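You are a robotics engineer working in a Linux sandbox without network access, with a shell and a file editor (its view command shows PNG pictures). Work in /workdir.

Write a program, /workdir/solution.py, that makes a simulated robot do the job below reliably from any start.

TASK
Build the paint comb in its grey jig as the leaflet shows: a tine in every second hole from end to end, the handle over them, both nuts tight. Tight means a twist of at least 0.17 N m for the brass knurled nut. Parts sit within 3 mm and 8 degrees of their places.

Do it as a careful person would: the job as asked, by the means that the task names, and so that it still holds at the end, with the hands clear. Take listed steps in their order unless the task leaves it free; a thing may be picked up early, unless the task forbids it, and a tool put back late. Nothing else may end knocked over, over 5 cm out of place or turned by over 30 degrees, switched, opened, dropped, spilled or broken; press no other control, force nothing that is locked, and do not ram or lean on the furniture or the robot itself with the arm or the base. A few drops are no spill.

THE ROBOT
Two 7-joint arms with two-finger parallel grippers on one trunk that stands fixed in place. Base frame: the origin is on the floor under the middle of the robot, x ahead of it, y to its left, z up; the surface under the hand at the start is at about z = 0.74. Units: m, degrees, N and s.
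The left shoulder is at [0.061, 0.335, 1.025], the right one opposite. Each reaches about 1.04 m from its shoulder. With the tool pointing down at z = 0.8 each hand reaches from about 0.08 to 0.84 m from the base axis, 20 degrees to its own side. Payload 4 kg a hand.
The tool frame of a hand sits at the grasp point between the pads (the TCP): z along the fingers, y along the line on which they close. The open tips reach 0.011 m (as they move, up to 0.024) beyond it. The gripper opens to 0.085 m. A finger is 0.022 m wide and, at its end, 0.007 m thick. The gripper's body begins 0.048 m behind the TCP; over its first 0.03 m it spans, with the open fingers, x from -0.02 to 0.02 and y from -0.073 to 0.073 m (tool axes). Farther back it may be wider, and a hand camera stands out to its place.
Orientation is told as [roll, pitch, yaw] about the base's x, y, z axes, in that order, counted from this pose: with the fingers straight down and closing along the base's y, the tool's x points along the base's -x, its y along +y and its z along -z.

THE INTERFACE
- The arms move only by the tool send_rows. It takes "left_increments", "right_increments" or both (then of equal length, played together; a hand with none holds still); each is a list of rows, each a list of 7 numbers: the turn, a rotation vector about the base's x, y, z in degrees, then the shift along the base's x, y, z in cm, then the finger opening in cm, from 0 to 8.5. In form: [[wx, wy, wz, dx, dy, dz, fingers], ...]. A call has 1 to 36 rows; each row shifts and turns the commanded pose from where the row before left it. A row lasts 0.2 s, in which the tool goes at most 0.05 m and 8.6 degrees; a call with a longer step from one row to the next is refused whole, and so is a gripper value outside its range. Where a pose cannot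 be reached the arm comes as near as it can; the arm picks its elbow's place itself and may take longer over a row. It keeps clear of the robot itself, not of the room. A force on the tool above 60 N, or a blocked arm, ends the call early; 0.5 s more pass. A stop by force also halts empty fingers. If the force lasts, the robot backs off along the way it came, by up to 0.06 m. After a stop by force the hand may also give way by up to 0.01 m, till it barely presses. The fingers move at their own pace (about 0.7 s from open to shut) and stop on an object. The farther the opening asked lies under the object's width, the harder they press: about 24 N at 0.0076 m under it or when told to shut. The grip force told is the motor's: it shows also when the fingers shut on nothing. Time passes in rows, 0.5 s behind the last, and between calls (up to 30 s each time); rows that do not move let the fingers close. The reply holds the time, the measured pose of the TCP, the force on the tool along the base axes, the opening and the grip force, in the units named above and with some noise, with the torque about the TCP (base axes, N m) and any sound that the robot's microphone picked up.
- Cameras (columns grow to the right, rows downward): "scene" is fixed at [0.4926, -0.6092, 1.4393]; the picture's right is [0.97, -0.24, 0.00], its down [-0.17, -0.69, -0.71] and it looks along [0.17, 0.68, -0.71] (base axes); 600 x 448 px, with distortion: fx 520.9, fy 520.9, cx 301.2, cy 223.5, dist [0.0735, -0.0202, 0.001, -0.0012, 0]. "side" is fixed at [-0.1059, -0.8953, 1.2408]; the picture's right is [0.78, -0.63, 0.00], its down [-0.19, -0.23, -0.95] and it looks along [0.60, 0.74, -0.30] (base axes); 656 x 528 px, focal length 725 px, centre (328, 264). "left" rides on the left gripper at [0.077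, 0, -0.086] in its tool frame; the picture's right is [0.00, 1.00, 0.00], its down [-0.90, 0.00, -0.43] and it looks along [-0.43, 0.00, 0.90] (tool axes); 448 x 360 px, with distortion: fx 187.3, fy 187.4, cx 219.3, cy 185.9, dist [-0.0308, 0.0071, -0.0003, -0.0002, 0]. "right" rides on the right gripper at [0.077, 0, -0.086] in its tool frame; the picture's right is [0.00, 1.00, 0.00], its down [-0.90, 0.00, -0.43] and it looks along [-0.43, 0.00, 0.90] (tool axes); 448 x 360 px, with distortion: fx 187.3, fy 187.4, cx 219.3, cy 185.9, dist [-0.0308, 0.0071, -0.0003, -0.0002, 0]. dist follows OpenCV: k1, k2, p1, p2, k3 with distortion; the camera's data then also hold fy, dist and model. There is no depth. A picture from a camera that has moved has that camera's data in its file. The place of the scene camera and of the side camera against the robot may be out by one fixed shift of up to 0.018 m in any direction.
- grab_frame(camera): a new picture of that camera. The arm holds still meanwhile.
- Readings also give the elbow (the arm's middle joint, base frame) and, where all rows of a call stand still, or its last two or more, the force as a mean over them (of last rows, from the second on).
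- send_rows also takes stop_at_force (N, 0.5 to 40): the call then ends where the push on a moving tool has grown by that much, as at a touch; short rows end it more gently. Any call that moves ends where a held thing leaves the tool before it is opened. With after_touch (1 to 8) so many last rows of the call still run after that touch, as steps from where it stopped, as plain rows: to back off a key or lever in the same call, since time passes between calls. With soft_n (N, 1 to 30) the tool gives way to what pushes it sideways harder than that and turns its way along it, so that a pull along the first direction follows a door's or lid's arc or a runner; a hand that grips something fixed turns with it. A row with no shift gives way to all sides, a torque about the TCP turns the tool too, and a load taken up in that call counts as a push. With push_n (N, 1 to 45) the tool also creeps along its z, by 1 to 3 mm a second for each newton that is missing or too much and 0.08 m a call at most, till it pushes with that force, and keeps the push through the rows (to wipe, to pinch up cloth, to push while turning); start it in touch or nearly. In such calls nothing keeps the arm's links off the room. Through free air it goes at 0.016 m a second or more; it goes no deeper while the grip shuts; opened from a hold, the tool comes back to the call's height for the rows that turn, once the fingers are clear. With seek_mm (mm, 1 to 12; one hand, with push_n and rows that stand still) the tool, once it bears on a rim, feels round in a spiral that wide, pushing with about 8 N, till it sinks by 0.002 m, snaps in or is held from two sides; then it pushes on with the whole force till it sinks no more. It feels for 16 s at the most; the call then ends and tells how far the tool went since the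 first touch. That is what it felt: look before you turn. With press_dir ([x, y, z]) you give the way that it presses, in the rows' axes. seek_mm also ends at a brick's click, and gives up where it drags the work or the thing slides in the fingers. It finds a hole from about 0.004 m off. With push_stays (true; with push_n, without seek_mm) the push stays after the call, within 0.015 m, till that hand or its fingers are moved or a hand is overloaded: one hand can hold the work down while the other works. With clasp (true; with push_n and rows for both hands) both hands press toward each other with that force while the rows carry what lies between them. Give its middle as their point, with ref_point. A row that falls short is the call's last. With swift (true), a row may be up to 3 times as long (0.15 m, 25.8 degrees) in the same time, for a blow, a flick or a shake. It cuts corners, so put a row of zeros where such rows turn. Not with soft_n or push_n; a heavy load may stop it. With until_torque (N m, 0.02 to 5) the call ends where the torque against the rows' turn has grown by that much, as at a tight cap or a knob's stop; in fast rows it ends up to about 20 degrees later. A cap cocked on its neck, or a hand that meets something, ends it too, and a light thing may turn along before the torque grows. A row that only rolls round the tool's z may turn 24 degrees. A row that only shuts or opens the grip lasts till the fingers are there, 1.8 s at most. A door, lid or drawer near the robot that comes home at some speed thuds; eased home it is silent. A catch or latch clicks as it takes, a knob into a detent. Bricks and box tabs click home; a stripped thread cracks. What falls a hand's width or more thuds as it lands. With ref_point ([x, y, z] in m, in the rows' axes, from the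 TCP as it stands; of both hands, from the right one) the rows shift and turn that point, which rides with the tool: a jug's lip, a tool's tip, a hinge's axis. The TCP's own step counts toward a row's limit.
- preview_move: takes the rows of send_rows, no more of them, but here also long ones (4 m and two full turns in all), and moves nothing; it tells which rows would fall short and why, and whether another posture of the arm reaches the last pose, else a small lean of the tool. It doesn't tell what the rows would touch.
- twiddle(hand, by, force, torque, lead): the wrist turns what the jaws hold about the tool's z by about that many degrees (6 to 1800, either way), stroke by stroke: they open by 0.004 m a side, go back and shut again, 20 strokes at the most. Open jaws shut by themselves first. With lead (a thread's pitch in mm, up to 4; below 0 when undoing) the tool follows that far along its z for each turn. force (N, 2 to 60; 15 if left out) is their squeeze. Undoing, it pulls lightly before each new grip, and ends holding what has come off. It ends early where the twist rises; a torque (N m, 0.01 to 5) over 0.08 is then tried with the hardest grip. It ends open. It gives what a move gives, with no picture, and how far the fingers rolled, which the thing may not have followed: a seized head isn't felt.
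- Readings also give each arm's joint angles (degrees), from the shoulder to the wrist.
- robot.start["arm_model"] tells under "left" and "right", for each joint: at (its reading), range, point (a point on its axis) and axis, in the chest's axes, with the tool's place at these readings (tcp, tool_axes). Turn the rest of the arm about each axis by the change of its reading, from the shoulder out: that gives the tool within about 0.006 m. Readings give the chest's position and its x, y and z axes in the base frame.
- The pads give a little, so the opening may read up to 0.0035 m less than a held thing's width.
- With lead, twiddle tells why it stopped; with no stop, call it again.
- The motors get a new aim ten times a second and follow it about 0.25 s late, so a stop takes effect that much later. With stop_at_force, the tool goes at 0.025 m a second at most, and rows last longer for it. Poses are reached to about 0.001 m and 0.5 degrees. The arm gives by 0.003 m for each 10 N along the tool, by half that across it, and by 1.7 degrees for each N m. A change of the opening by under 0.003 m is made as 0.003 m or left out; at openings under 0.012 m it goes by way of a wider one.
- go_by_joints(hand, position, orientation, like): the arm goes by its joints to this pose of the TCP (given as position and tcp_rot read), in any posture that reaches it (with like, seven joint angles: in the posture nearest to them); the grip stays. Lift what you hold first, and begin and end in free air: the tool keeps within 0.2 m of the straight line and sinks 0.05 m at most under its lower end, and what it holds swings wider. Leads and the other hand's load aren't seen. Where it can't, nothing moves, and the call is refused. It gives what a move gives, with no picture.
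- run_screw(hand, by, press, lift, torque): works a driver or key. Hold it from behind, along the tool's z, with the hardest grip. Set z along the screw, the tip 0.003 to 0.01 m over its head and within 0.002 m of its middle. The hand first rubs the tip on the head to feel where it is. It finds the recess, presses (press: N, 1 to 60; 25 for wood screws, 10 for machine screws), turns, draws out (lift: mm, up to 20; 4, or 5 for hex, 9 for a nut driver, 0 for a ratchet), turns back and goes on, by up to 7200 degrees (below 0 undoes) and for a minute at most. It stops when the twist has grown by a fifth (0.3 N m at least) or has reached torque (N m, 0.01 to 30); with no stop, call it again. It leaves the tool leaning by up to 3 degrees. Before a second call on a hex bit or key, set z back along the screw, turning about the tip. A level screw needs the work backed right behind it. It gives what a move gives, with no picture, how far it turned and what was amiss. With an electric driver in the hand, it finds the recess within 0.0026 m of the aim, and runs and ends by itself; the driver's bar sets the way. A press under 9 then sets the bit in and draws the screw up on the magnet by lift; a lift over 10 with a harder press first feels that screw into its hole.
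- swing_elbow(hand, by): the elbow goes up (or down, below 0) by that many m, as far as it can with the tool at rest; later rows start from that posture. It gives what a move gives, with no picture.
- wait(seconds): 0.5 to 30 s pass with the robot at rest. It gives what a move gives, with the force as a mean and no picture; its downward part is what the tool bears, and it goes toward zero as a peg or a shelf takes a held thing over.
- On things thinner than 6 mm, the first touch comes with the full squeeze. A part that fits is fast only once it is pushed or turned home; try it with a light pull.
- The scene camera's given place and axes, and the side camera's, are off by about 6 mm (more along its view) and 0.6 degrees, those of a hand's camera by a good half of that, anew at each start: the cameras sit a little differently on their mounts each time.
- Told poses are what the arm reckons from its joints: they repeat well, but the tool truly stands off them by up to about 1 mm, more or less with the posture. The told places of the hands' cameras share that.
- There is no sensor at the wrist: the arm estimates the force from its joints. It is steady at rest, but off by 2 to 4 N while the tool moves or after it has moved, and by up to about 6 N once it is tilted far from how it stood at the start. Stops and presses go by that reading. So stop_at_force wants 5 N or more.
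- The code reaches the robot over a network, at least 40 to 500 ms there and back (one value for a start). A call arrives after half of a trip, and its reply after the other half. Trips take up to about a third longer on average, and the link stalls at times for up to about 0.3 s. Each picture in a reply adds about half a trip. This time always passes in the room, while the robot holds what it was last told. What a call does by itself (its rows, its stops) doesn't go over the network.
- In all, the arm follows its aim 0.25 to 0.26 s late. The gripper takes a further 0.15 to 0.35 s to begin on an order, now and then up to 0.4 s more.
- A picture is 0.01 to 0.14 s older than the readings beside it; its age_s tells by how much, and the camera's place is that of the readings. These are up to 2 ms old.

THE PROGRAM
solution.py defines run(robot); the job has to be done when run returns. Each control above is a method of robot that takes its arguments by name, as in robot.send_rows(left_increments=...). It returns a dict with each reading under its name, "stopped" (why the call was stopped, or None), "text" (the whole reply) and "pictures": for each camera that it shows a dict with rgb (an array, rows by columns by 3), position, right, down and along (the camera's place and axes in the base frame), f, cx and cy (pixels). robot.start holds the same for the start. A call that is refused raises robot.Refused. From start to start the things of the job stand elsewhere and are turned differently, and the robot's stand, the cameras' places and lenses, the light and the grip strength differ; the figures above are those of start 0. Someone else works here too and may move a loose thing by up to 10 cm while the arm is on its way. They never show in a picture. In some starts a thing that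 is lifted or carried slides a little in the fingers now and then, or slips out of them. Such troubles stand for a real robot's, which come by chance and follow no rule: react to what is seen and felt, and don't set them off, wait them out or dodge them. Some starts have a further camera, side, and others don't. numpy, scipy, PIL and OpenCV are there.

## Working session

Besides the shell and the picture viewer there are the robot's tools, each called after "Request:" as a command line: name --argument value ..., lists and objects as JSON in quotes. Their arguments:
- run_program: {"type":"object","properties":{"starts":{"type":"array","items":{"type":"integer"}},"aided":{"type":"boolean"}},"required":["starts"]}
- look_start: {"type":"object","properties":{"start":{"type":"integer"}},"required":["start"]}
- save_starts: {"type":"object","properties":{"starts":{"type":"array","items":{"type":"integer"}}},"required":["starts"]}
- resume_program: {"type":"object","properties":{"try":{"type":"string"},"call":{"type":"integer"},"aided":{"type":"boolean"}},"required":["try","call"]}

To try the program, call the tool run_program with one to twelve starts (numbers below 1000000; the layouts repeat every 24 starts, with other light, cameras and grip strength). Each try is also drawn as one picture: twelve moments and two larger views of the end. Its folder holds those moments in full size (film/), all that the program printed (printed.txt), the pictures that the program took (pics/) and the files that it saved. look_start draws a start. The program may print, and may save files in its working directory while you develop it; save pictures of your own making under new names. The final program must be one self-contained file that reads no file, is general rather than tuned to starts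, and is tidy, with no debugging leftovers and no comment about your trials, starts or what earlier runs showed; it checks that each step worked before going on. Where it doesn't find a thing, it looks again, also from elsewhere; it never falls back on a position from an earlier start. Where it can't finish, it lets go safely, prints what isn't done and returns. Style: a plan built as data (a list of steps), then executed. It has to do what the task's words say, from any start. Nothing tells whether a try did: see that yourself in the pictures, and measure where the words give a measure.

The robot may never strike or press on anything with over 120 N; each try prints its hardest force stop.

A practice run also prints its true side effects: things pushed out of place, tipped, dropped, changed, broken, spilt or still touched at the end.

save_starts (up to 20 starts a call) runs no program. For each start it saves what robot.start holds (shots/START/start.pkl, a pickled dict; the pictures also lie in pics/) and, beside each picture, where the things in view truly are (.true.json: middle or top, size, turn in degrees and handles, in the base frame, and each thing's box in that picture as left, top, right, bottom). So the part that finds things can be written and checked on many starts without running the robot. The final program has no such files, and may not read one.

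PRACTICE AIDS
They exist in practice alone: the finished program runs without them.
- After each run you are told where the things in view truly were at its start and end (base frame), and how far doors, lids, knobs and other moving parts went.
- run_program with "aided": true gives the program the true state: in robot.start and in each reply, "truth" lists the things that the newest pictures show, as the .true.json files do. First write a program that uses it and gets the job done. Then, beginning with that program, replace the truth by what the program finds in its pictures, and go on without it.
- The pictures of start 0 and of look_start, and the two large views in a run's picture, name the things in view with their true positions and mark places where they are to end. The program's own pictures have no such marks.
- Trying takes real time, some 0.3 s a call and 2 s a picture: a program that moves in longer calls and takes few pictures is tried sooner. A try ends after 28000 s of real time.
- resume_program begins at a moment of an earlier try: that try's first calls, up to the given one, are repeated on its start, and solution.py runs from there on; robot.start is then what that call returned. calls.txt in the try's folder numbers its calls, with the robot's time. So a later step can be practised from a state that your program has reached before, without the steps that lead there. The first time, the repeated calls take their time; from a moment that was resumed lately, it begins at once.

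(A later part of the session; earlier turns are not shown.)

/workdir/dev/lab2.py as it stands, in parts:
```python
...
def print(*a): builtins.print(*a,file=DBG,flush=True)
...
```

View /workdir/runs/045_start733/film.png

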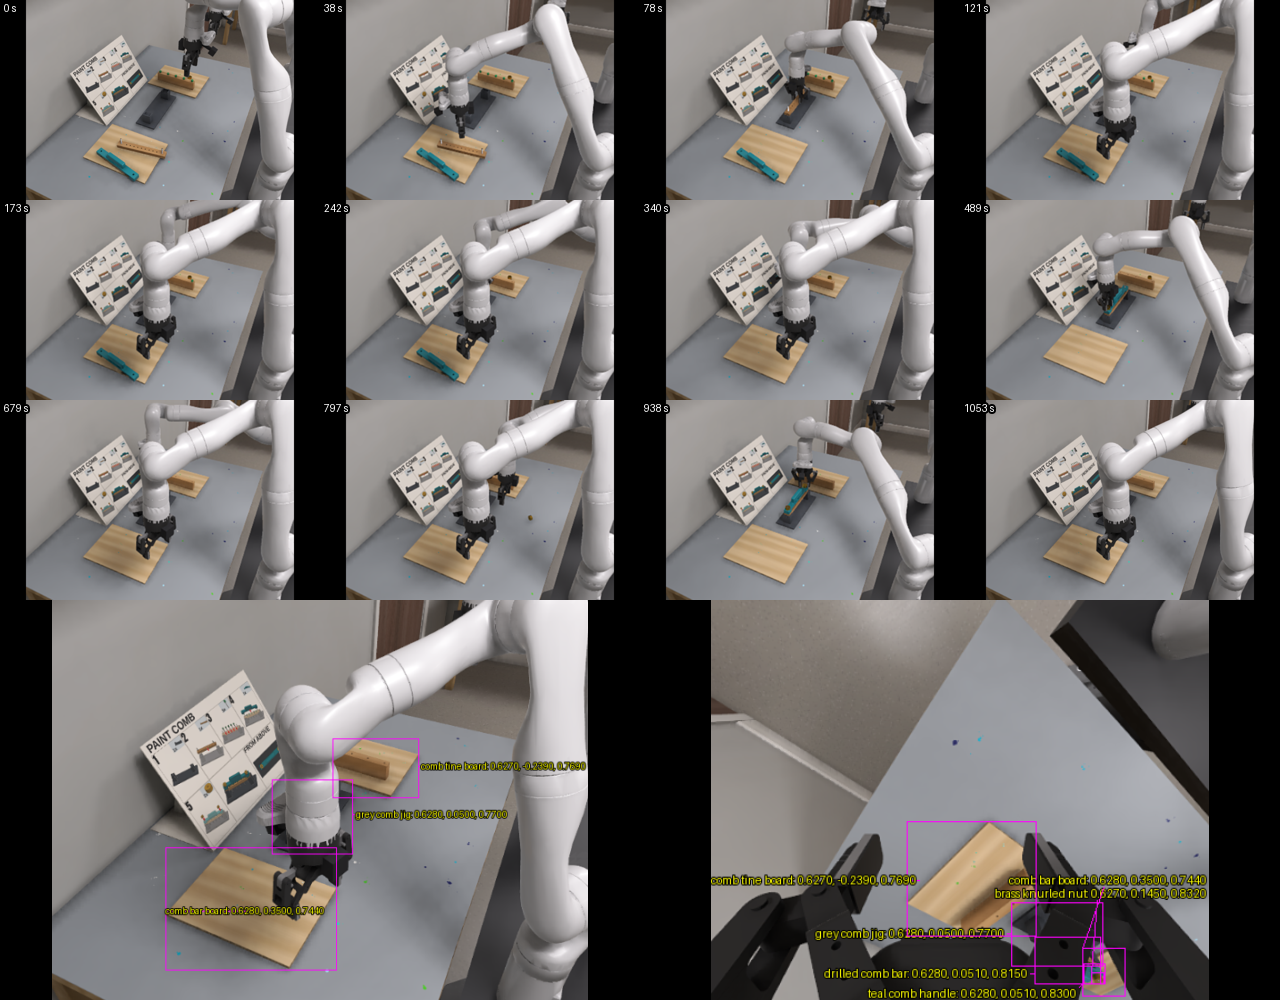

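```bash
cd /workdir; grep -c -i crack runs/045_*/debug.txt | tr '\n' ' '; grep -E " #27[0-5] " runs/045_start720/debug.txt | cut -c1-200; cat > solution.py <<'E'
import numpy as np
def run(robot):
    s=robot.start
    side='left' if s['left_position'][2]<s['right_position'][2] else 'right'
    def go(w,g):
        r=robot.send_rows(**{side+'_increments':[[0,0,w,0,0,0,g]]+[[0,0,0,0,0,0,g]]*3})
        print(w,g,'yaw',r[side+'_tcp_rot'][2],'Tz',r[side+'_torque'][2],'w',r[side+'_grip_width'],r[side+'_grasp_force'],r['stopped'] or '')
    go(0,3.7); go(0,1.45)
    for w in [1]*12+[3]*4: go(w,1.45)
    go(0,3.7)
E
```

```text
runs/045_start720/debug.txt:0 runs/045_start721/debug.txt:0 runs/045_start722/debug.txt:0 runs/045_start723/debug.txt:0 runs/045_start724/debug.txt:0 runs/045_start726/debug.txt:0 runs/045_start729/debug.txt:0 runs/045_start731/debug.txt:0 runs/045_start732/debug.txt:0 runs/045_start733/debug.txt:0 runs/045_start735/debug.txt:0 runs/045_start742/debug.txt:0  541.6 #270    view 77
 541.6 #270 nut 2240 (1.2 0.7 0.0|0.0 0.0 0.0) 0.78
 543.5 #271    l 3 (627.6 144.3 854.2|-58.7 0.4 0.0) e[-0.4 0.3 1.2 -0.2 0.4 0.0] F [-1.09, 0.14, -0.71] Tz -0.05 w 0.0346 0.0 j7 -107.2   
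 544.8 #272    l 1 (627.6 144.4 854.3|-58.2 0.4 0.1) e[-0.4 0.4 1.3 0.3 0.4 0.1] F [-1.09, 0.07, -0.21] Tz -0.07 w 0.0248 25.6 j7 -107.7   
 552.0 #273    l 23 (627.4 143.5 853.5|176.8 0.2 0.2) e[-0.6 -0.5 0.5 0.3 0.2 0.2] F [0.8, -0.2, -0.2] Tz 0.04 w 0.0338 0.1 j7 12.3   
 566.0 #274    l 0 (627.3 144.0 853.3|157.0 0.3 -0.1) e[-0.7 -0.0 0.3 -19.5 0.3 -0.1] F [0.35, -0.12, -0.78] Tz -0.01 w 0.0374 0.0 j7 29.4   [fingers rolled: 17.0, strokes: 2, stopped: the twist at th
 567.2 #275    l 2 (627.1 144.1 883.8|157.0 0.2 -0.1) e[0.1 0.1 0.8 0.0 -0.3 -0.1] F [-0.2, 0.3, -1.0] Tz -0.11 w 0.0335 0.0 j7 28.2   
```

Request:
resume_program --try "045_start720" --call 274

```text
start 720: the program ran to its end; ended at 597 s after 19 calls; force stops 0; side effects: none; picture: runs/046_start720/film.png
truly, at the start (base frame, m): grey comb jig middle [0.628, 0.05, 0.77], turned -90.0 degrees; drilled comb bar middle [0.578, 0.228, 0.772], turned -173.0 degrees; green-headed tine middle [0.527, -0.183, 0.78], turned -94.0 degrees; green-headed tine middle [0.577, -0.187, 0.78], turned -94.0 degrees; green-headed tine middle [0.627, -0.191, 0.78], turned -94.0 degrees; green-headed tine middle [0.676, -0.195, 0.78], turned -94.0 degrees; green-headed tine middle [0.726, -0.199, 0.78], turned -94.0 degrees; teal comb handle middle [0.678, 0.375, 0.768], turned -156.0 degrees; brass knurled nut middle [0.57, -0.277, 0.754], turned -94.0 degrees; brass knurled nut middle [0.681, -0.244, 0.754], turned 54.0 degrees; comb tine board middle [0.623, -0.236, 0.769], turned -94.0 degrees; comb bar board middle [0.594, 0.316, 0.744], turned -88.0 degrees
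truly, at the end (base frame, m): grey comb jig middle [0.628, 0.05, 0.77], turned -90.0 degrees; drilled comb bar middle [0.628, 0.05, 0.815], turned 90.0 degrees; green-headed tine middle [0.628, 0.015, 0.789], turned -89.0 degrees; green-headed tine middle [0.627, 0.085, 0.789], turned -61.0 degrees; green-headed tine middle [0.627, 0.121, 0.789], turned -21.0 degrees; green-headed tine middle [0.628, 0.05, 0.789], turned -74.0 degrees; green-headed tine middle [0.629, -0.02, 0.789], turned -10.0 degrees; teal comb handle middle [0.627, 0.049, 0.83], turned 91.0 degrees; brass knurled nut middle [0.627, 0.144, 0.832], turned -83.0 degrees; brass knurled nut middle [0.725, -0.311, 0.754], turned 53.0 degrees; comb bar board middle [0.594, 0.316, 0.744], turned -88.0 degrees; comb leaflet middle [0.893, 0.05, 0.873], turned -90.0 degrees; comb tine board middle [0.623, -0.236, 0.769], turned -94.0 degrees
0 3.7 yaw 157.0 Tz -0.01 w 0.0374 0.0 
0 1.45 yaw 157.0 Tz 0.02 w 0.0245 24.1 
1 1.45 yaw 158.0 Tz 0.02 w 0.0245 23.8 
1 1.45 yaw 158.8 Tz 0.01 w 0.0245 24.1 
1 1.45 yaw 159.7 Tz -0.01 w 0.0241 24.1 
1 1.45 yaw 160.7 Tz -0.09 w 0.0241 23.8 
1 1.45 yaw 161.6 Tz -0.06 w 0.0245 24.2 
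1 1.45 yaw 162.8 Tz -0.16 w 0.0245 24.1 
1 1.45 yaw 163.5 Tz -0.12 w 0.0245 24.1 
1 1.45 yaw 164.6 Tz -0.14 w 0.0245 24.7 
1 1.45 yaw 165.6 Tz -0.17 w 0.0245 24.2 
1 1.45 yaw 166.8 Tz -0.18 w 0.0245 24.7 
1 1.45 yaw 167.5 Tz -0.06 w 0.0245 25.1 
1 1.45 yaw 168.6 Tz -0.14 w 0.0245 24.4 
3 1.45 yaw 171.7 Tz -0.13 w 0.0245 24.6 
3 1.45 yaw 174.4 Tz -0.16 w 0.0245 24.4 
3 1.45 yaw 177.5 Tz -0.11 w 0.0245 24.7 
3 1.45 yaw -179.4 Tz -0.08 w 0.0248 24.7 
0 3.7 yaw -178.8 Tz 0.06 w 0.0367 0.0
```

```bash
cd /workdir; ls dev tmp | tr '\n' ' '; for r in runs/00[3-9]* runs/01[01]*; do echo "== $r: $(grep -c twiddle $r/calls.txt) twiddles; $(wc -l < $r/printed.txt) lines"; done; grep -l "until_torque" runs/*/solution.py | tr '\n' ' '
```

```text
dev: cam0.py d1.py d2.py dbg.py droplab.py e2.py e3.py e4.py e5.py e6.py e7.py e8.py e9.py fliplab.py lab.py lab2.py lostlab.py nutlab.py nutlab2.py  tmp: a.png b.png base.py bd.py bd2.py c.png cal1.py cam.py ck.py col.py col2.py cv.pkl cv.py cvr.py d.sh e1.py e2.py e3.py e4.py e5.py ed.py elb.py ev.py final_v1.py final_v2.py geo.py hb.py hy.py j1.py jv.py lo.py lost.sh lv.py m005.npy m1.npy m1.py m2.py mR24.npy mR27.npy mR29.npy mR30.npy mR32.npy mR33.npy mR38.npy mR41.npy mR46.npy mR47.npy mR52.npy mock.py mont.py mounts ov.py ov2.py p1.py p1_after.txt p1_before.txt p2.out p2.py p2_out.txt p3.py p4.py p5.py plan.py pp.py q.py r2.py r3.py reach.py reach2.py recal.py rect.py res.py rk.py rk2.py s.sh scene0.png scene1.png scene2.png scene3.png sets.py sheet.py sl.py src_018 src_020 src_before_ctx src_ctx_n2 src_ctx_n3 src_ctx_next st.py sv.py t.sh t1.py t2.py t3.py t4.py t5.py truth.py tv.py vt.py w1.py == runs/003_start2: 0 twiddles; 52 lines
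== runs/004_start1: 0 twiddles; 25 lines
== runs/005_start1: 0 twiddles; 11 lines
== runs/006_start1: 0 twiddles; 42 lines
== runs/007_start1: 1 twiddles; 64 lines
== runs/008_start1: 0 twiddles; 24 lines
== runs/009_start1: 0 twiddles; 13 lines
== runs/010_start1: 0 twiddles; 23 lines
== runs/011_start1: 0 twiddles; 44 lines
runs/008_start1/solution.py runs/010_start1/solution.py runs/011_start1/solution.py 
```

```bash
cd /workdir; for r in 007 008 009 010 011; do echo "=== $r"; tail -32 runs/${r}_start1/printed.txt | cut -c1-210; done
```

```text
=== 007
 r 87.0 [0.6159, -0.1705, 0.8062] [0.2, 0.0, -89.9] F [-1.44, 1.04, -0.23] T [-0.17, -0.1, -0.02] w 0.0144 0.0 j4,7 74.6 50.3  
 r 92.9 [0.4704, 0.0005, 0.7643] [0.0, -0.1, -90.0] F [-1.3, 1.0, 4.0] T [-0.29, -0.09, 0.1] w 0.0144 0.1 j4,7 88.1 23.0  
 r 94.6 [0.4705, 0.0006, 0.7633] [0.0, -0.1, -90.0] F [-1.29, 1.71, 1.67] T [-0.37, -0.15, 0.09] w 0.0403 0.1 j4,7 88.1 22.9  
 r 96.3 [0.4705, 0.0004, 0.8632] [-0.2, 0.0, -90.0] F [-1.36, 1.54, 1.0] T [-0.37, -0.03, 0.05] w 0.0403 0.0 j4,7 83.6 26.9  
go [0.47  0.    0.766] it0 l 104.0 [0.4693, 0.0001, 0.7663] [0.1, 0.1, 90.1] F [-0.04, 0.37, -0.3] T [0.0, 0.05, -0.03] w 0.04 0.0 j4,7 88.9 38.3  
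 l 105.9 [0.4693, 0.0001, 0.7664] [0.1, 0.1, 90.1] F [0.1, 0.18, 0.13] T [0.03, 0.04, -0.03] w 0.0148 0.0 j4,7 88.9 38.3  
 l 107.6 [0.4697, 0.0006, 0.8868] [0.1, 0.1, 90.1] F [-0.84, 0.87, 0.87] T [-0.04, -0.1, -0.01] w 0.0151 0.2 j4,7 83.0 40.9  
go [0.678 0.244 0.875] it0 l 110.7 [0.6772, 0.2437, 0.874] [0.1, 0.1, 90.1] F [-0.91, 1.08, 0.75] T [-0.22, -0.17, -0.02] w 0.0148 0.1 j4,7 57.9 73.9  
 l 113.3 [0.6774, 0.2433, 0.8534] [0.2, 0.1, 90.1] F [-1.0, 1.7, 0.1] T [-0.3, -0.21, 0.01] w 0.0148 0.1 j4,7 59.4 73.6  
t: 171.3
left_position: [0.6781, 0.2448, 0.8542]
left_tcp_rot: [-0.3, -0.1, 89.6]
left_ft_force: [-1.5, 0.9, 0.2]
left_mean force: [-1.5, 0.94, 0.23]
left_torque: [-0.19, -0.14, 0.0]
left_grip_width: 0.013
left_grasp_force: 0.1
left_joint angles: [0.4, 53.5, -17.3, 59.8, 15.0, 68.4, 74.0]
left_elbow: [0.3969, 0.333, 1.277]
right_position: [0.4491, -0.2994, 0.9197]
right_tcp_rot: [0.0, 0.1, -89.9]
right_ft_force: [0.3, 0.9, -0.1]
right_mean force: [0.25, 0.9, -0.09]
right_torque: [0.0, 0.12, -0.04]
right_grip_width: 0.0403
right_grasp_force: 0.0
right_joint angles: [-30.7, 27.8, -49.1, 106.7, 24.8, 56.8, 60.9]
right_elbow: [0.2209, -0.435, 1.3991]
chest position: [0.0001, -0.0002, 1.0248]
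chest axes: [[1.0, 0.0, 0.0], [0.0, 1.0, 0.0], [0.0, 0.0, 1.0]]
fingers rolled: 720.0
strokes: 6
=== 008
 r 88.9 [0.6157, -0.1699, 0.8055] [0.2, 0.0, -89.9] F [-1.62, 1.57, -0.03] T [-0.24, -0.17, -0.02] w 0.0403 0.1 j4,7 74.6 50.2  
 r 92.5 [0.6292, -0.177, 0.7749] [-0.3, -0.2, -89.8] F [-1.9, 3.4, 2.3] T [-0.44, -0.28, 0.19] w 0.0403 0.1 j4,7 72.1 51.6  
 r 94.2 [0.6293, -0.1771, 0.7751] [-0.2, -0.2, -89.8] F [-1.75, 3.56, 2.54] T [-0.49, -0.25, 0.2] w 0.0248 34.4 j4,7 72.1 51.6  
 r 95.8 [0.6292, -0.1766, 0.8046] [-0.3, -0.2, -89.8] F [-1.74, 1.73, -0.28] T [-0.25, -0.14, -0.03] w 0.0248 34.9 j4,7 71.1 52.6  
 r 101.8 [0.4707, 0.0002, 0.7662] [0.1, 0.1, -90.0] F [-2.1, 1.9, 2.1] T [-0.32, -0.19, 0.14] w 0.0248 34.1 j4,7 88.3 22.3 stopped in row 4 (right hand): the force on the tool changed by as much as was asked; t
 r 103.5 [0.4707, 0.0002, 0.7662] [0.1, 0.1, -90.0] F [-2.22, 1.94, 1.78] T [-0.32, -0.19, 0.15] w 0.0396 0.0 j4,7 88.3 22.3  
 r 105.2 [0.4706, -0.0006, 0.8663] [0.1, 0.1, -90.0] F [-2.06, 1.37, 0.51] T [-0.17, -0.15, 0.01] w 0.0396 0.1 j4,7 83.9 27.1  
go [0.47  0.    0.766] it0 l 115.5 [0.4704, -0.0003, 0.7653] [0.1, 0.1, -90.0] F [-1.37, 0.95, -0.65] T [-0.21, -0.27, 0.14] w 0.04 0.1 j4,7 89.8 -109.1  
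 l 117.2 [0.4704, -0.0003, 0.7655] [0.1, 0.1, -90.0] F [-1.73, 0.86, -0.17] T [-0.21, -0.26, 0.13] w 0.0248 32.1 j4,7 89.8 -109.1  
 l 118.9 [0.4703, -0.0004, 0.8858] [0.1, 0.1, -90.0] F [-2.25, 1.67, -0.29] T [-0.23, -0.44, 0.07] w 0.0248 32.2 j4,7 84.2 -113.2  
go [0.677 0.244 0.875] it0 l 122.0 [0.6772, 0.2436, 0.8748] [0.0, -0.1, -90.1] F [-0.36, 0.97, -0.23] T [-0.12, -0.19, 0.02] w 0.0248 32.0 j4,7 59.2 -85.6  
 l 124.4 [0.6771, 0.2433, 0.8647] [-0.1, -0.1, -90.1] F [-1.2, -0.3, 1.2] T [-0.02, -0.13, 0.21] w 0.0248 32.1 j4,7 59.9 -85.5 stopped in row 7 (left hand): the force on the tool changed by as much as was asked
 l 130.2 [0.6776, 0.244, 0.8641] [-0.4, -0.1, -0.1] F [-0.99, 0.57, 2.14] T [-0.19, -0.08, -0.04] w 0.0248 32.0 j4,7 58.2 144.3  
 l 131.9 [0.6775, 0.2438, 0.8635] [-0.3, -0.1, 0.0] F [-0.27, 0.4, 1.2] T [-0.09, 0.05, 0.06] w 0.0328 0.1 j4,7 58.3 144.2  
 l 136.9 [0.6776, 0.2427, 0.8634] [-0.2, 0.0, -89.9] F [-1.0, 1.1, 0.0] T [-0.27, -0.15, 0.08] w 0.0328 0.0 j4,7 60.6 -72.7  
 l 139.1 [0.6779, 0.2429, 0.8638] [-0.2, 0.0, -90.2] F [-0.44, 1.64, 0.89] T [-0.3, -0.12, 0.05] w 0.0151 0.2 j4,7 60.4 -72.5  
 l 144.2 [0.6781, 0.2499, 0.8626] [0.4, -0.4, 0.1] F [-2.95, 7.29, 0.57] T [0.02, -0.3, 0.03] w 0.0158 4.7 j4,7 58.5 142.1  
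 l 146.4 [0.6783, 0.25, 0.8625] [0.5, -0.4, -0.1] F [-1.06, 0.52, -0.78] T [-0.09, -0.29, -0.02] w 0.0331 0.0 j4,7 58.5 142.2  
 l 151.4 [0.6777, 0.243, 0.8622] [-0.1, -0.3, -90.0] F [-1.8, 1.2, 0.1] T [-0.28, -0.25, -0.03] w 0.0331 0.1 j4,7 60.7 -73.0  
 l 153.4 [0.6774, 0.2434, 0.8625] [-0.1, -0.3, -90.2] F [-1.8, 0.52, 0.66] T [-0.15, -0.15, -0.07] w 0.0158 1.6 j4,7 60.7 -72.8  
 l 156.7 [0.6789, 0.2496, 0.8634] [-1.1, 0.1, -178.8] F [-2.6, 3.1, 1.3] T [-0.23, -0.37, 0.13] w 0.0155 1.5 j4,7 58.9 -12.0 stopped in row 5 (left hand): the torque grew by the amount asked; the commanded pose
 l 158.4 [0.6783, 0.2486, 0.8625] [-1.1, 0.1, -178.7] F [-0.99, 2.23, 0.48] T [-0.3, -0.03, -0.01] w 0.0324 0.0 j4,7 59.0 -12.1  
 l 163.5 [0.6782, 0.2475, 0.8626] [-0.9, -0.1, 24.1] F [-1.0, -0.4, 1.1] T [-0.05, -0.11, -0.02] w 0.0324 0.1 j4,7 62.1 -175.3  ['heard: thud, thud']
 l 165.5 [0.6782, 0.2475, 0.8627] [-0.9, -0.1, 24.1] F [-0.95, -0.44, 1.12] T [-0.06, -0.1, -0.02] w 0.0144 0.0 j4,7 62.1 -175.3  
=== 009
go [0.678 0.244 0.868] it0 l 123.3 [0.6775, 0.2436, 0.8677] [-0.1, -0.1, -90.1] F [-0.28, 1.78, 0.06] T [-0.31, -0.15, 0.24] w 0.0248 32.1 j4,7 59.6 -85.5 
 l 128.7 [0.6783, 0.2464, 0.8583] [-0.2, -0.4, -90.2] F [-2.18, 0.67, 6.74] T [-0.22, -0.34, 0.09] w 0.0248 31.8 j4,7 60.0 -84.8 ['the left tool went since the first touch: [0.0004, 0.0027, -0.0063]', 'stopped 
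3]
right_elbow: [0.221, -0.4321, 1.4]
left joints allow a turn about the tool's z of: [290.0, -100.0]
the left tool went since the first touch: [0.0004, 0.0027, -0.0063]
chest position: [0.0001, -0.0002, 1.0248]
chest axes: [[1.0, 0.0, 0.0], [0.0, 1.0, 0.0], [0.0, 0.0, 1.0]]
stopped in row 4 (left hand): it sank and bears again, or is held from two sides; the commanded pose is now the measured one
 l 132.1 [0.6787, 0.2461, 0.8579] [-0.2, -0.4, 179.8] F [-2.3, 0.5, 6.1] T [-0.2, -0.08, 0.25] w 0.0248 31.6 j4,7 58.8 -5.1 
 l 135.2 [0.6787, 0.2455, 0.8572] [-0.4, -0.4, 89.7] F [-3.4, -0.2, 5.7] T [-0.12, -0.24, 0.11] w 0.0245 31.2 j4,7 59.7 74.5 
 l 138.3 [0.6786, 0.2459, 0.8567] [-0.4, -0.6, -0.2] F [-2.3, 2.0, 5.3] T [-0.33, 0.01, 0.05] w 0.0245 30.8 j4,7 59.7 155.4 
 l 140.3 [0.6784, 0.2459, 0.8569] [-0.4, -0.5, -0.1] F [-0.6, 1.7, -0.7] T [-0.33, -0.05, 0.01] w 0.0245 30.9 j4,7 59.7 155.3 
=== 010
 l 140.4 [0.6784, 0.2462, 0.8566] [-0.4, -0.6, -0.2] F [-0.57, 1.83, 0.83] T [-0.34, -0.06, 0.01] w 0.0335 0.1 j4,7 59.8 155.4 
 l 145.6 [0.6782, 0.2462, 0.8532] [-0.3, -0.3, -90.3] F [-1.95, 0.99, -0.93] T [-0.1, -0.34, 0.05] w 0.0335 0.1 j4,7 61.2 -67.6 
 l 148.3 [0.6783, 0.2463, 0.8537] [-0.2, -0.3, -90.4] F [-2.51, 0.92, -1.55] T [-0.15, -0.37, 0.05] w 0.0245 36.6 j4,7 61.2 -67.6 
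 l 151.8 [0.6787, 0.2458, 0.8534] [-0.2, -0.2, 179.7] F [-0.96, 0.95, 3.74] T [-0.32, -0.02, -0.01] w 0.0245 36.0 j4,7 60.6 15.3 
 l 156.9 [0.6783, 0.2453, 0.8531] [-0.4, -0.3, 89.8] F [-2.57, -0.88, 3.54] T [-0.12, -0.12, 0.1] w 0.0245 36.4 j4,7 61.2 95.7 
 l 160.4 [0.6782, 0.246, 0.8526] [-0.2, -0.4, -0.4] F [-2.18, 1.07, 3.93] T [-0.13, -0.01, 0.02] w 0.0245 36.3 j4,7 60.8 174.4 
 l 162.4 [0.6781, 0.246, 0.8526] [-0.2, -0.4, -0.3] F [-0.44, 0.69, -0.28] T [-0.16, -0.02, 0.02] w 0.0331 0.0 j4,7 60.8 174.4 
 l 167.8 [0.6786, 0.2463, 0.8501] [-0.3, -0.6, -90.2] F [-0.92, 0.07, 0.59] T [0.05, -0.14, 0.09] w 0.0331 0.1 j4,7 61.2 -69.7 
 l 170.4 [0.6787, 0.2463, 0.8511] [-0.2, -0.7, -90.3] F [-1.44, 0.65, 2.2] T [-0.09, -0.11, 0.07] w 0.0245 35.7 j4,7 61.3 -69.6 
 l 173.9 [0.6787, 0.2457, 0.8508] [0.0, -0.2, 180.0] F [-1.87, -1.29, 3.45] T [-0.06, -0.2, -0.04] w 0.0241 36.2 j4,7 60.6 12.0 
 l 175.2 [0.6785, 0.2456, 0.8508] [-0.1, -0.1, 166.4] F [0.1, 2.2, 1.7] T [-0.43, -0.1, 0.03] w 0.0241 35.7 j4,7 60.8 24.0 ['stopped in row 3 (left hand): the torque grew by the amount asked; the commanded pose
 l 176.6 [0.6785, 0.2456, 0.8508] [-0.1, -0.1, 166.4] F [-0.5, 2.12, 1.39] T [-0.4, -0.09, 0.02] w 0.0241 36.5 j4,7 60.8 24.0 
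 l 178.6 [0.6786, 0.2455, 0.8508] [-0.1, -0.1, 162.4] F [-1.33, 1.49, -0.26] T [-0.35, -0.18, 0.1] w 0.0241 36.1 j4,7 60.8 27.6 
 l 180.2 [0.6787, 0.2455, 0.8508] [-0.1, -0.1, 158.4] F [-2.59, 0.95, 0.88] T [-0.3, -0.31, -0.04] w 0.0241 36.0 j4,7 60.8 31.2 
 l 181.9 [0.6787, 0.2454, 0.8508] [-0.1, -0.1, 154.5] F [-1.12, 1.44, 1.03] T [-0.32, -0.18, 0.01] w 0.0241 36.3 j4,7 60.8 34.6 
 l 183.6 [0.6787, 0.2454, 0.8508] [-0.1, -0.1, 150.6] F [-1.48, 2.51, -0.48] T [-0.44, -0.18, -0.01] w 0.0241 36.2 j4,7 60.8 38.1 
 l 185.3 [0.6786, 0.2454, 0.8508] [-0.1, 0.0, 146.4] F [-0.64, 1.35, -0.76] T [-0.27, -0.09, 0.01] w 0.0241 36.6 j4,7 60.8 41.8 
 l 187.0 [0.6786, 0.2453, 0.8508] [-0.1, 0.0, 142.4] F [-1.22, 0.65, -0.25] T [-0.13, -0.2, 0.06] w 0.0241 36.3 j4,7 60.8 45.4 
 l 188.7 [0.6786, 0.2453, 0.8508] [0.0, 0.0, 138.4] F [-1.29, 2.64, 0.62] T [-0.43, -0.22, 0.09] w 0.0241 35.9 j4,7 60.8 48.9 
 l 190.5 [0.6786, 0.2453, 0.8508] [0.0, 0.0, 134.4] F [-1.18, 0.92, 0.15] T [-0.18, -0.06, 0.04] w 0.0241 36.5 j4,7 60.8 52.4 
 l 192.2 [0.6786, 0.2453, 0.8508] [0.0, 0.0, 130.4] F [-0.42, 1.5, 0.45] T [-0.35, -0.04, 0.14] w 0.0241 36.1 j4,7 60.8 56.7 
 l 193.9 [0.6786, 0.2453, 0.8508] [0.0, 0.0, 126.4] F [-1.25, 1.72, -0.14] T [-0.29, -0.17, 0.06] w 0.0241 36.0 j4,7 60.8 60.2 
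 l 195.6 [0.6786, 0.2452, 0.8507] [0.0, 0.0, 126.4] F [-1.26, 1.56, -0.12] T [-0.28, -0.18, -0.01] w 0.0328 0.1 j4,7 60.8 60.2 
=== 011
 l 221.3 [0.6784, 0.2454, 0.8509] [0.0, -0.5, -36.3] F [-0.3, 0.1, 4.3] T [-0.28, -0.07, -0.03] w 0.0248 16.6 j4,7 62.5 -115.3 
 l 223.3 [0.678, 0.246, 0.8509] [-0.1, -0.4, -56.4] F [-2.7, 0.6, 5.3] T [-0.16, -0.34, -0.03] w 0.0245 18.5 j4,7 62.2 -95.4 
 l 224.6 [0.6783, 0.2461, 0.8509] [0.0, -0.4, -75.9] F [-0.6, 0.1, 5.3] T [-0.05, -0.03, -0.04] w 0.0245 18.1 j4,7 62.1 -75.9 
 l 225.9 [0.6788, 0.2462, 0.8509] [-0.1, -0.2, -96.0] F [-0.9, 2.3, 4.5] T [-0.41, -0.02, -0.05] w 0.0245 18.2 j4,7 61.5 -56.3 
 l 227.2 [0.6791, 0.2461, 0.8509] [-0.1, -0.2, -116.0] F [-1.4, 1.9, 2.8] T [-0.4, -0.17, 0.14] w 0.0245 18.7 j4,7 61.4 -36.5 
 l 228.5 [0.6791, 0.2458, 0.8509] [-0.1, -0.2, -136.3] F [-2.4, 0.7, 4.1] T [-0.17, -0.21, 0.12] w 0.0245 18.2 j4,7 61.3 -16.4 
 l 229.8 [0.6789, 0.2458, 0.8511] [-0.1, -0.2, -156.0] F [-1.7, 1.9, 4.4] T [-0.35, -0.23, 0.06] w 0.0245 18.3 j4,7 61.2 3.2 
 l 231.1 [0.6788, 0.2457, 0.8511] [0.0, -0.1, -176.0] F [-1.1, 0.4, 3.2] T [-0.29, -0.22, 0.05] w 0.0245 18.3 j4,7 61.5 23.2 
 l 232.4 [0.6788, 0.2454, 0.8511] [-0.1, -0.2, 163.8] F [0.6, -0.6, 2.8] T [-0.36, -0.17, 0.09] w 0.0241 18.6 j4,7 61.3 43.0 
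 l 233.7 [0.6786, 0.245, 0.8511] [-0.2, -0.1, 143.8] F [-1.6, -0.3, 5.7] T [-0.32, -0.3, 0.03] w 0.0241 18.0 j4,7 61.7 63.0 
 l 235.0 [0.6784, 0.2448, 0.8511] [-0.2, -0.2, 123.5] F [0.0, -0.1, 5.0] T [-0.4, -0.04, 0.09] w 0.0241 18.3 j4,7 61.7 83.1 
 l 236.3 [0.6781, 0.2447, 0.8511] [-0.1, -0.1, 103.5] F [-1.2, -1.8, 4.4] T [-0.28, 0.24, 0.06] w 0.0241 17.7 j4,7 61.9 103.0 
 l 237.6 [0.6781, 0.2447, 0.8509] [0.0, -0.1, 83.7] F [-0.3, -2.0, 3.9] T [-0.01, 0.2, -0.01] w 0.0241 18.1 j4,7 61.9 122.5 
 l 239.3 [0.678, 0.2447, 0.8507] [-0.1, -0.2, 83.6] F [0.79, -0.33, 0.59] T [-0.02, 0.18, -0.04] w 0.0335 0.1 j4,7 62.0 122.7 
go [0.678  0.2447 0.8507] it0 l 246.5 [0.6786, 0.2468, 0.8504] [0.0, 0.1, -47.6] F [-1.24, 1.08, 2.72] T [-0.25, 0.0, 0.11] w 0.0335 0.1 j4,7 61.7 -104.5 
 l 248.0 [0.6781, 0.2457, 0.851] [0.0, 0.0, -47.7] F [-1.64, 0.69, 3.76] T [-0.16, -0.08, -0.05] w 0.0248 16.7 j4,7 61.8 -104.5 
 l 249.3 [0.6782, 0.2458, 0.851] [0.0, 0.0, -67.6] F [-1.7, 0.1, 2.9] T [0.0, -0.24, 0.1] w 0.0248 17.4 j4,7 61.9 -84.6 
 l 250.7 [0.6783, 0.2457, 0.8509] [0.0, 0.0, -87.6] F [-0.8, 1.5, 3.1] T [-0.31, -0.07, 0.14] w 0.0248 17.1 j4,7 61.8 -64.6 
 l 252.5 [0.6787, 0.2461, 0.8511] [0.0, 0.0, -107.4] F [0.0, 2.9, 2.6] T [-0.44, -0.14, 0.23] w 0.0245 17.5 j4,7 61.8 -44.9 
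 l 253.8 [0.6789, 0.2458, 0.8511] [0.0, 0.0, -127.8] F [-1.1, -0.3, 5.1] T [0.0, -0.11, -0.04] w 0.0248 19.1 j4,7 61.5 -24.7 
 l 255.1 [0.679, 0.2457, 0.8511] [0.0, 0.0, -147.9] F [-0.5, 0.0, 3.4] T [-0.3, -0.36, 0.13] w 0.0248 17.6 j4,7 61.6 -4.6 
 l 256.4 [0.6784, 0.2454, 0.8511] [0.0, 0.0, -167.9] F [-1.4, 0.5, 4.1] T [0.07, -0.11, 0.0] w 0.0245 17.7 j4,7 61.7 15.2 
 l 257.7 [0.6783, 0.2454, 0.851] [0.0, 0.0, 172.5] F [1.0, -2.2, 2.7] T [-0.01, 0.05, 0.09] w 0.0248 18.9 j4,7 61.8 34.8 
 l 259.0 [0.6783, 0.2455, 0.8511] [0.0, -0.1, 152.2] F [-1.2, 1.1, 3.5] T [-0.29, -0.22, 0.09] w 0.0245 17.2 j4,7 61.7 54.8 
 l 260.3 [0.6783, 0.2455, 0.8511] [0.0, 0.0, 132.1] F [-1.7, 1.0, 3.8] T [-0.24, -0.3, 0.04] w 0.0248 18.3 j4,7 61.8 74.8 
 l 261.6 [0.6781, 0.2459, 0.8511] [0.0, 0.0, 112.5] F [-1.4, 2.0, 3.1] T [-0.27, -0.33, 0.17] w 0.0248 19.1 j4,7 61.9 94.4 
 l 262.9 [0.6783, 0.245, 0.851] [-0.2, 0.1, 92.1] F [-0.2, -0.7, 3.5] T [-0.27, -0.12, 0.08] w 0.0241 17.0 j4,7 62.1 114.5 
 l 264.2 [0.6783, 0.246, 0.8511] [-0.2, -0.1, 72.3] F [-0.9, 0.2, 2.5] T [-0.03, -0.3, 0.1] w 0.0248 18.5 j4,7 62.2 134.1 
 l 265.5 [0.6779, 0.2451, 0.8511] [-0.1, -0.1, 52.2] F [-2.2, -1.4, 2.7] T [-0.16, -0.1, 0.14] w 0.0245 16.8 j4,7 62.1 153.7 
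 l 266.8 [0.6783, 0.2454, 0.851] [0.0, 0.0, 32.1] F [0.9, 0.0, 5.7] T [-0.29, 0.19, 0.06] w 0.0248 18.0 j4,7 61.7 173.2 
 l 268.6 [0.6787, 0.2457, 0.8509] [0.1, -0.3, 12.4] F [-1.7, 0.8, 2.5] T [-0.34, -0.21, 0.23] w 0.0248 18.4 j4,7 61.2 175.0 
 l 269.9 [0.6789, 0.247, 0.85] [0.1, -0.3, 12.2] F [-1.08, 1.46, 2.75] T [-0.23, 0.0, 0.08] w 0.0328 0.1 j4,7 61.3 175.3 
```

```bash
cd /workdir; for f in dev/e6.py dev/e8.py dev/e9.py; do echo "== $f"; cat $f | cut -c1-200 | head -30; done
```

```text
== dev/e6.py
def exp(lab,L,R):
    L.g=1.5; L.yaw=270
    L.go([0.678,0.244,0.868],270,say=True)
    r=L.send([[0]*6+[1.5]]*4,push_n=8,seek_mm=3); print(r['text'][-400:]); L.look('seek')
    for k in range(3):
        L.send([[0,0,-22.5,0,0,0,1.5]]*4,push_n=6)
    L.look('turned')
    L.by([0,0,0.004],4,stop_at_force=6)
    L.look('pulled')
== dev/e8.py
def exp(lab,L,R):
    L.g=3.3; L.yaw=0; G=2.2
    L.send([[0]*6+[3.3]]+[[0,0,24,0,0,0.025,3.3]]*13)
    for k in range(5):
        r=L.send([[0]*6+[G]]+[[0,0,-24,0,0,-0.0066,G]]*13+[[0]*6+[3.3]]+[[0,0,24,0,0,0,3.3]]*13,until_torque=0.35)
        if r['stopped']: break
        L.look('back')
    for k in range(3):
        L.send([[0]*6+[G]])
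        for j in range(15):
            r=L.send([[0,0,-10,0,0,0,G]]*2+[[0]*6+[G]]*1)
            if L.ang[0]<20 or 'heard' in r['text']: break
        L.send([[0]*6+[3.3]]); L.look('open')
        if 'heard' in r['text'] or r['left_torque'][2]>0.25: break
        L.go(L.p,312)
== dev/e9.py
def exp(lab,L,R):
    def tr():
        L.look('b'); print([(t['name'][:5],t['centre'],t['yaw']) for t in lab.log[-1]['reply']['truth'] if t['name'].endswith(('jig','handle')) or 'nut' in t['name'] and t['centre'][2]>.8])
    for q in (.25,.3,.35,.45,.6,.8,1.2):
        r=lab.last=lab.r.twiddle(hand='left',by=90,lead=1.0,torque=q); L.sync(); L.say('tw %.2f'%q); tr()
        if 'crack' in r['text']: break
```

```bash
cd /workdir; grep -l "twiddle" runs/*/calls.txt | head -12 | tr '\n' ' '; echo; for r in $(grep -l "tw 0\.\|tw %" runs/*/printed.txt); do echo "== $r"; cut -c1-260 $r | tail -24; done; for r in 014 015; do echo == $r; tail -20 runs/${r}_start1/printed.txt | cut -c1-260; done
```

```text
runs/007_start1/calls.txt runs/014_start1/calls.txt runs/015_start1/calls.txt runs/020_start1/calls.txt runs/020_start14/calls.txt runs/020_start7/calls.txt runs/020_start8/calls.txt runs/021_start0/calls.txt runs/021_start4/calls.txt runs/023_start0/calls.txt runs/024_start101/calls.txt runs/024_start103/calls.txt 
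== 014
== 015
```

```bash
cd /workdir; for r in 014 015; do echo == $r; ls runs/${r}_start1; grep -c twiddle runs/${r}_start1/calls.txt; tail -5 runs/${r}_start1/calls.txt; tail -12 runs/${r}_start1/solution.py | cut -c1-200; cat runs/${r}_start1/*.txt | grep -i "tw \|rolled\|crack\|knurled\|brass" | cut -c1-300 | tail -20; done
```

```text
== 014
calls.txt
debug.txt
film.png
log.pkl
printed.txt
solution.py
2
88 199.8 s preview_move
89 222.8 s twiddle
90 223.0 s grab_frame
91 262.5 s twiddle
92 262.7 s grab_frame
    lab=Lab(robot)
    try: exp(lab,lab.L,lab.R)
    finally: lab.save()
def exp(lab,L,R):
    L.g=3.3
    L.go([.6785,.2455,.853],180); L.send(L.still(2)); L.look('a')
    r=lab.r.preview_move(left_increments=[[0,0,170,0,0,0,3.3],[0,0,100,0,0,0,3.3],[0,0,0,40,0,0,3.3]]); print({k:v for k,v in r.items() if not k.startswith(('left','right','chest'))})
    r=lab.r.preview_move(left_increments=[[0,0,17,0,0,0,3.3],[0,0,10,0,0,1,3.3]]); print({k:v for k,v in r.items() if not k.startswith(('left','right','chest'))})
    for k in range(3):
        r=lab.last=lab.r.twiddle(hand='left',by=360,lead=1.0,torque=0.25); L.sync(); L.say('tw'); print([l for l in r['text'].split('\n') if not l.startswith(('left','right','chest','t:'))], [k for k 
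        L.look('b')
        if r['stopped'] or 'tight' in r['text']: break
{'stopped': None, 'text': 'left hand would fall short: row 2, 3 (row 2: joint 7 at its end (1 is at the shoulder); short by 0.0 m and 66.0 degrees; no clear posture reaches the last pose from here)', 'truth': [{'name': 'grey comb jig', 'centre': [0.678, 0.15, 0.77], 'size': [0.27, 0.1, 0.061], 'yaw'
{'stopped': None, 'text': 'every row is in reach', 'every row is in reach': '', 'truth': [{'name': 'grey comb jig', 'centre': [0.678, 0.15, 0.77], 'size': [0.27, 0.1, 0.061], 'yaw': -90.0, 'tilt': 0, 'foot_top_z': [0.74, 0.801]}, {'name': 'drilled comb bar', 'centre': [0.678, 0.151, 0.815], 'size': 
tw l 222.8 [0.678, 0.246, 0.8522] [0.0, -0.3, -0.2] e [0. 0. 0.] [0. 0. 0.] F [-1.31, 0.33, 0.67] T [-0.2, -0.09, 0.06] w 0.0374 0.0 j [59.8, 22.9, 69.5, 159.4] ['fingers rolled: 360.0', 'strokes: 3']
['fingers rolled: 360.0', 'strokes: 3'] ['stopped', 'text', 't', 'fingers rolled', 'strokes', 'truth', 'pictures'] None
tw l 262.5 [0.6789, 0.2455, 0.8521] [-0.1, -0.3, 105.5] e [0. 0. 0.] [0. 0. 0.] F [-2.32, 1.44, 0.06] T [-0.36, -0.36, -0.02] w 0.0371 0.0 j [59.6, 7.2, 67.9, 62.6] ['fingers rolled: 296.0', 'strokes: 4', 'stopped: the twist at the wrist rose to the torque asked for']
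['fingers rolled: 296.0', 'strokes: 4', 'stopped: the twist at the wrist rose to the torque asked for'] ['stopped', 'text', 't', 'fingers rolled', 'strokes', 'truth', 'pictures'] the twist at the wrist rose to the torque asked for
== 015
calls.txt
debug.txt
film.png
log.pkl
printed.txt
solution.py
9
101 332.2 s grab_frame
102 355.6 s twiddle
103 355.8 s grab_frame
104 370.2 s twiddle
105 370.4 s grab_frame
        return list(T.values())
    def save(s): pickle.dump(s.log,open('log.pkl','wb'))
def run(robot):
    lab=Lab(robot)
    try: exp(lab,lab.L,lab.R)
    finally: lab.save()
def exp(lab,L,R):
    def tr():
        L.look('b'); print([(t['name'][:5],t['centre'],t['yaw']) for t in lab.log[-1]['reply']['truth'] if t['name'].endswith(('jig','handle')) or 'nut' in t['name'] and t['centre'][2]>.8])
    for q in (.25,.3,.35,.45,.6,.8,1.2):
        r=lab.last=lab.r.twiddle(hand='left',by=90,lead=1.0,torque=q); L.sync(); L.say('tw %.2f'%q); tr()
        if 'crack' in r['text']: break
tw 0.25 l 274.5 [0.6785, 0.2461, 0.8516] [-0.1, -0.4, 101.0] e [0. 0. 0.] [0. 0. 0.] F [-1.15, 1.43, 0.85] T [-0.28, -0.18, 0.02] w 0.0364 0.1 j [59.7, 8.3, 67.9, 66.5] ['fingers rolled: 2.0', 'strokes: 2', 'stopped: the twist at the wrist rose to the torque asked for']
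[('grey ', [0.678, 0.15, 0.77], -90.0), ('teal ', [0.678, 0.15, 0.83], 90.0), ('brass', [0.679, 0.244, 0.832], -33.0)]
tw 0.30 l 286.7 [0.6783, 0.2463, 0.8517] [-0.1, -0.3, 97.9] e [0. 0. 0.] [0. 0. 0.] F [-1.23, 1.29, -0.5] T [-0.22, -0.16, -0.01] w 0.0364 0.0 j [59.7, 8.9, 68.0, 69.2] ['fingers rolled: 2.0', 'strokes: 2', 'stopped: the twist at the wrist rose to the torque asked for']
[('grey ', [0.678, 0.15, 0.77], -90.0), ('teal ', [0.678, 0.15, 0.83], 90.0), ('brass', [0.679, 0.244, 0.832], -33.0)]
tw 0.35 l 300.1 [0.6785, 0.2465, 0.852] [-0.1, -0.4, 67.0] e [0. 0. 0.] [0. 0. 0.] F [0.23, 0.95, 1.35] T [-0.26, 0.11, -0.04] w 0.0364 0.0 j [59.8, 15.3, 68.3, 96.6] ['fingers rolled: 22.0', 'strokes: 2', 'stopped: the twist at the wrist rose to the torque asked for']
[('grey ', [0.678, 0.15, 0.77], -90.0), ('teal ', [0.678, 0.151, 0.83], 90.0), ('brass', [0.678, 0.245, 0.832], -33.0)]
tw 0.45 l 317.0 [0.6782, 0.2458, 0.8521] [-0.4, -0.2, 37.8] e [0. 0. 0.] [0. 0. 0.] F [-1.3, 1.27, 0.45] T [-0.21, -0.16, -0.06] w 0.0371 0.0 j [60.1, 21.1, 68.8, 122.4] ['fingers rolled: 90.0', 'strokes: 2']
[('grey ', [0.678, 0.15, 0.77], -90.0), ('teal ', [0.678, 0.151, 0.83], 90.0), ('brass', [0.678, 0.245, 0.832], -34.0)]
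tw 0.60 l 332.0 [0.6783, 0.2463, 0.852] [-0.3, -0.2, 8.1] e [0. 0. 0.] [0. 0. 0.] F [-0.05, 0.69, 0.82] T [-0.19, 0.03, -0.01] w 0.0371 0.0 j [59.7, 27.0, 70.4, 149.1] ['fingers rolled: 90.0', 'strokes: 2']
[('grey ', [0.678, 0.15, 0.77], -90.0), ('teal ', [0.678, 0.151, 0.83], 90.0), ('brass', [0.679, 0.245, 0.832], -34.0)]
tw 0.80 l 355.6 [0.6783, 0.2459, 0.8523] [-0.4, 0.1, 38.7] e [0. 0. 0.] [0. 0. 0.] F [-1.65, 1.42, -0.38] T [-0.31, -0.14, 0.06] w 0.0371 0.1 j [59.7, 21.5, 69.4, 121.5] ['fingers rolled: 90.0', 'strokes: 2']
[('grey ', [0.678, 0.15, 0.77], -90.0), ('teal ', [0.678, 0.151, 0.83], 90.0), ('brass', [0.678, 0.245, 0.832], -34.0)]
tw 1.20 l 370.2 [0.6784, 0.2461, 0.8522] [-0.4, 0.4, 8.8] e [0. 0. 0.] [0. 0. 0.] F [-0.75, 1.12, 0.16] T [-0.13, -0.08, 0.09] w 0.0371 0.0 j [58.7, 27.2, 71.5, 148.5] ['fingers rolled: 90.0', 'strokes: 2']
[('grey ', [0.678, 0.15, 0.77], -90.0), ('teal ', [0.678, 0.151, 0.83], 90.0), ('brass', [0.678, 0.245, 0.832], -35.0)]
```

```bash
cd /workdir; cat > solution.py <<'E'
import numpy as np
def run(robot):
    s=robot.start
    side='left' if s['left_position'][2]<s['right_position'][2] else 'right'
    def nut():
        T=robot.grab_frame(camera=side)['truth']
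        return [(t['centre'][2],t['yaw']) for t in T if 'nut' in t['name'] and t['centre'][2]>.8]
    def go(w,g,n=1):
        r=robot.send_rows(**{side+'_increments':[[0,0,w,0,0,0,g]]*n+[[0,0,0,0,0,0,g]]*2})
        print(w*n,g,'yaw',r[side+'_tcp_rot'][2],'Tz',r[side+'_torque'][2],r[side+'_grasp_force'],nut(),r['stopped'] or '')
    def tw(by,q):
        r=robot.twiddle(hand=side,by=by,force=30,torque=q,lead=1 if by>0 else -1)
        print('tw',by,q,'yaw',r[side+'_tcp_rot'][2],r['fingers rolled'],nut(),r['stopped'] or '')
    go(0,3.7); go(0,0)
    for k in range(4): go(4,0,2)
    go(10,0,4)
    for k in range(5): go(-10,0)
    for k in range(14): go(-4,0)
    go(0,3.7); go(10,3.7,6)
    for q in (.17,.21,.25,.3): tw(30,q)
E
```

```text
(no output)
```

Request:
resume_program --try "045_start720" --call 274 --aided true

```text
start 720: the program ran to its end; ended at 670 s after 64 calls; force stops 0; side effects: none; picture: runs/047_start720/film.png
truly, at the start (base frame, m): grey comb jig middle [0.628, 0.05, 0.77], turned -90.0 degrees; drilled comb bar middle [0.578, 0.228, 0.772], turned -173.0 degrees; green-headed tine middle [0.527, -0.183, 0.78], turned -94.0 degrees; green-headed tine middle [0.577, -0.187, 0.78], turned -94.0 degrees; green-headed tine middle [0.627, -0.191, 0.78], turned -94.0 degrees; green-headed tine middle [0.676, -0.195, 0.78], turned -94.0 degrees; green-headed tine middle [0.726, -0.199, 0.78], turned -94.0 degrees; teal comb handle middle [0.678, 0.375, 0.768], turned -156.0 degrees; brass knurled nut middle [0.57, -0.277, 0.754], turned -94.0 degrees; brass knurled nut middle [0.681, -0.244, 0.754], turned 54.0 degrees; comb tine board middle [0.623, -0.236, 0.769], turned -94.0 degrees; comb bar board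 middle [0.594, 0.316, 0.744], turned -88.0 degrees
truly, at the end (base frame, m): grey comb jig middle [0.628, 0.05, 0.77], turned -90.0 degrees; drilled comb bar middle [0.628, 0.05, 0.815], turned 90.0 degrees; green-headed tine middle [0.628, 0.015, 0.789], turned -78.0 degrees; green-headed tine middle [0.629, 0.085, 0.789], turned -62.0 degrees; green-headed tine middle [0.628, 0.12, 0.789], turned -26.0 degrees; green-headed tine middle [0.628, 0.05, 0.789], turned -77.0 degrees; teal comb handle middle [0.627, 0.049, 0.83], turned 90.0 degrees; brass knurled nut middle [0.629, 0.144, 0.832], turned -65.0 degrees; brass knurled nut middle [0.725, -0.311, 0.754], turned 53.0 degrees; comb bar board middle [0.594, 0.316, 0.744], turned -88.0 degrees; comb leaflet middle [0.893, 0.05, 0.873], turned -90.0 degrees; comb tine board middle [0.623, -0.236, 0.769], turned -94.0 degrees
0 3.7 yaw 157.0 Tz -0.01 0.0 [(0.832, -65.0)] 
0 0 yaw 157.0 Tz -0.03 26.4 [(0.832, -65.0)] 
8 0 yaw 164.4 Tz -0.18 26.5 [(0.832, -64.0)] 
8 0 yaw 173.0 Tz -0.15 26.6 [(0.832, -56.0)] 
8 0 yaw -179.0 Tz -0.06 27.1 [(0.832, -48.0)] 
8 0 yaw -171.0 Tz -0.02 27.1 [(0.832, -39.0)] 
40 0 yaw -131.0 Tz 0.03 26.7 [(0.833, 1.0)] 
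-10 0 yaw -141.0 Tz 0.02 26.2 [(0.833, -9.0)] 
-10 0 yaw -151.2 Tz -0.03 26.1 [(0.833, -19.0)] 
-10 0 yaw -161.0 Tz -0.06 26.3 [(0.833, -29.0)] 
-10 0 yaw -171.1 Tz -0.1 26.4 [(0.832, -39.0)] 
-10 0 yaw 178.9 Tz 0.08 26.8 [(0.832, -49.0)] 
-4 0 yaw 175.1 Tz 0.0 27.1 [(0.832, -52.0)] 
-4 0 yaw 171.3 Tz 0.17 26.5 [(0.832, -55.0)] 
-4 0 yaw 167.3 Tz 0.09 26.9 [(0.832, -57.0)] 
-4 0 yaw 163.2 Tz 0.26 27.5 [(0.832, -60.0)] 
-4 0 yaw 159.7 Tz 0.33 27.0 [(0.832, -63.0)] 
-4 0 yaw 155.5 Tz 0.33 26.9 [(0.832, -65.0)] 
-4 0 yaw 151.2 Tz 0.25 26.7 [(0.832, -65.0)] 
-4 0 yaw 147.2 Tz 0.22 26.6 [(0.832, -65.0)] 
-4 0 yaw 143.1 Tz 0.17 27.2 [(0.832, -65.0)] 
-4 0 yaw 139.4 Tz 0.15 26.8 [(0.832, -65.0)] 
-4 0 yaw 135.2 Tz -0.01 26.5 [(0.832, -65.0)] 
-4 0 yaw 131.2 Tz 0.16 26.5 [(0.832, -65.0)] 
-4 0 yaw 127.4 Tz 0.31 27.5 [(0.832, -65.0)] 
-4 0 yaw 123.5 Tz 0.19 27.0 [(0.832, -65.0)] 
0 3.7 yaw 123.0 Tz -0.05 0.1 [(0.832, -65.0)] 
60 3.7 yaw -177.1 Tz -0.02 0.1 [(0.832, -65.0)] 
tw 30 0.17 yaw -178.7 2.0 [(0.832, -65.0)] the twist at the wrist rose to the torque asked for
tw 30 0.21 yaw 156.0 18.0 [(0.832, -65.0)] the twist at the wrist rose to the torque asked for
tw 30 0.25 yaw 126.0 19.0 [(0.832, -65.0)] the twist at the wrist rose to the torque asked for
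tw 30 0.3 yaw 96.0 30.0 [(0.832, -65.0)]
```

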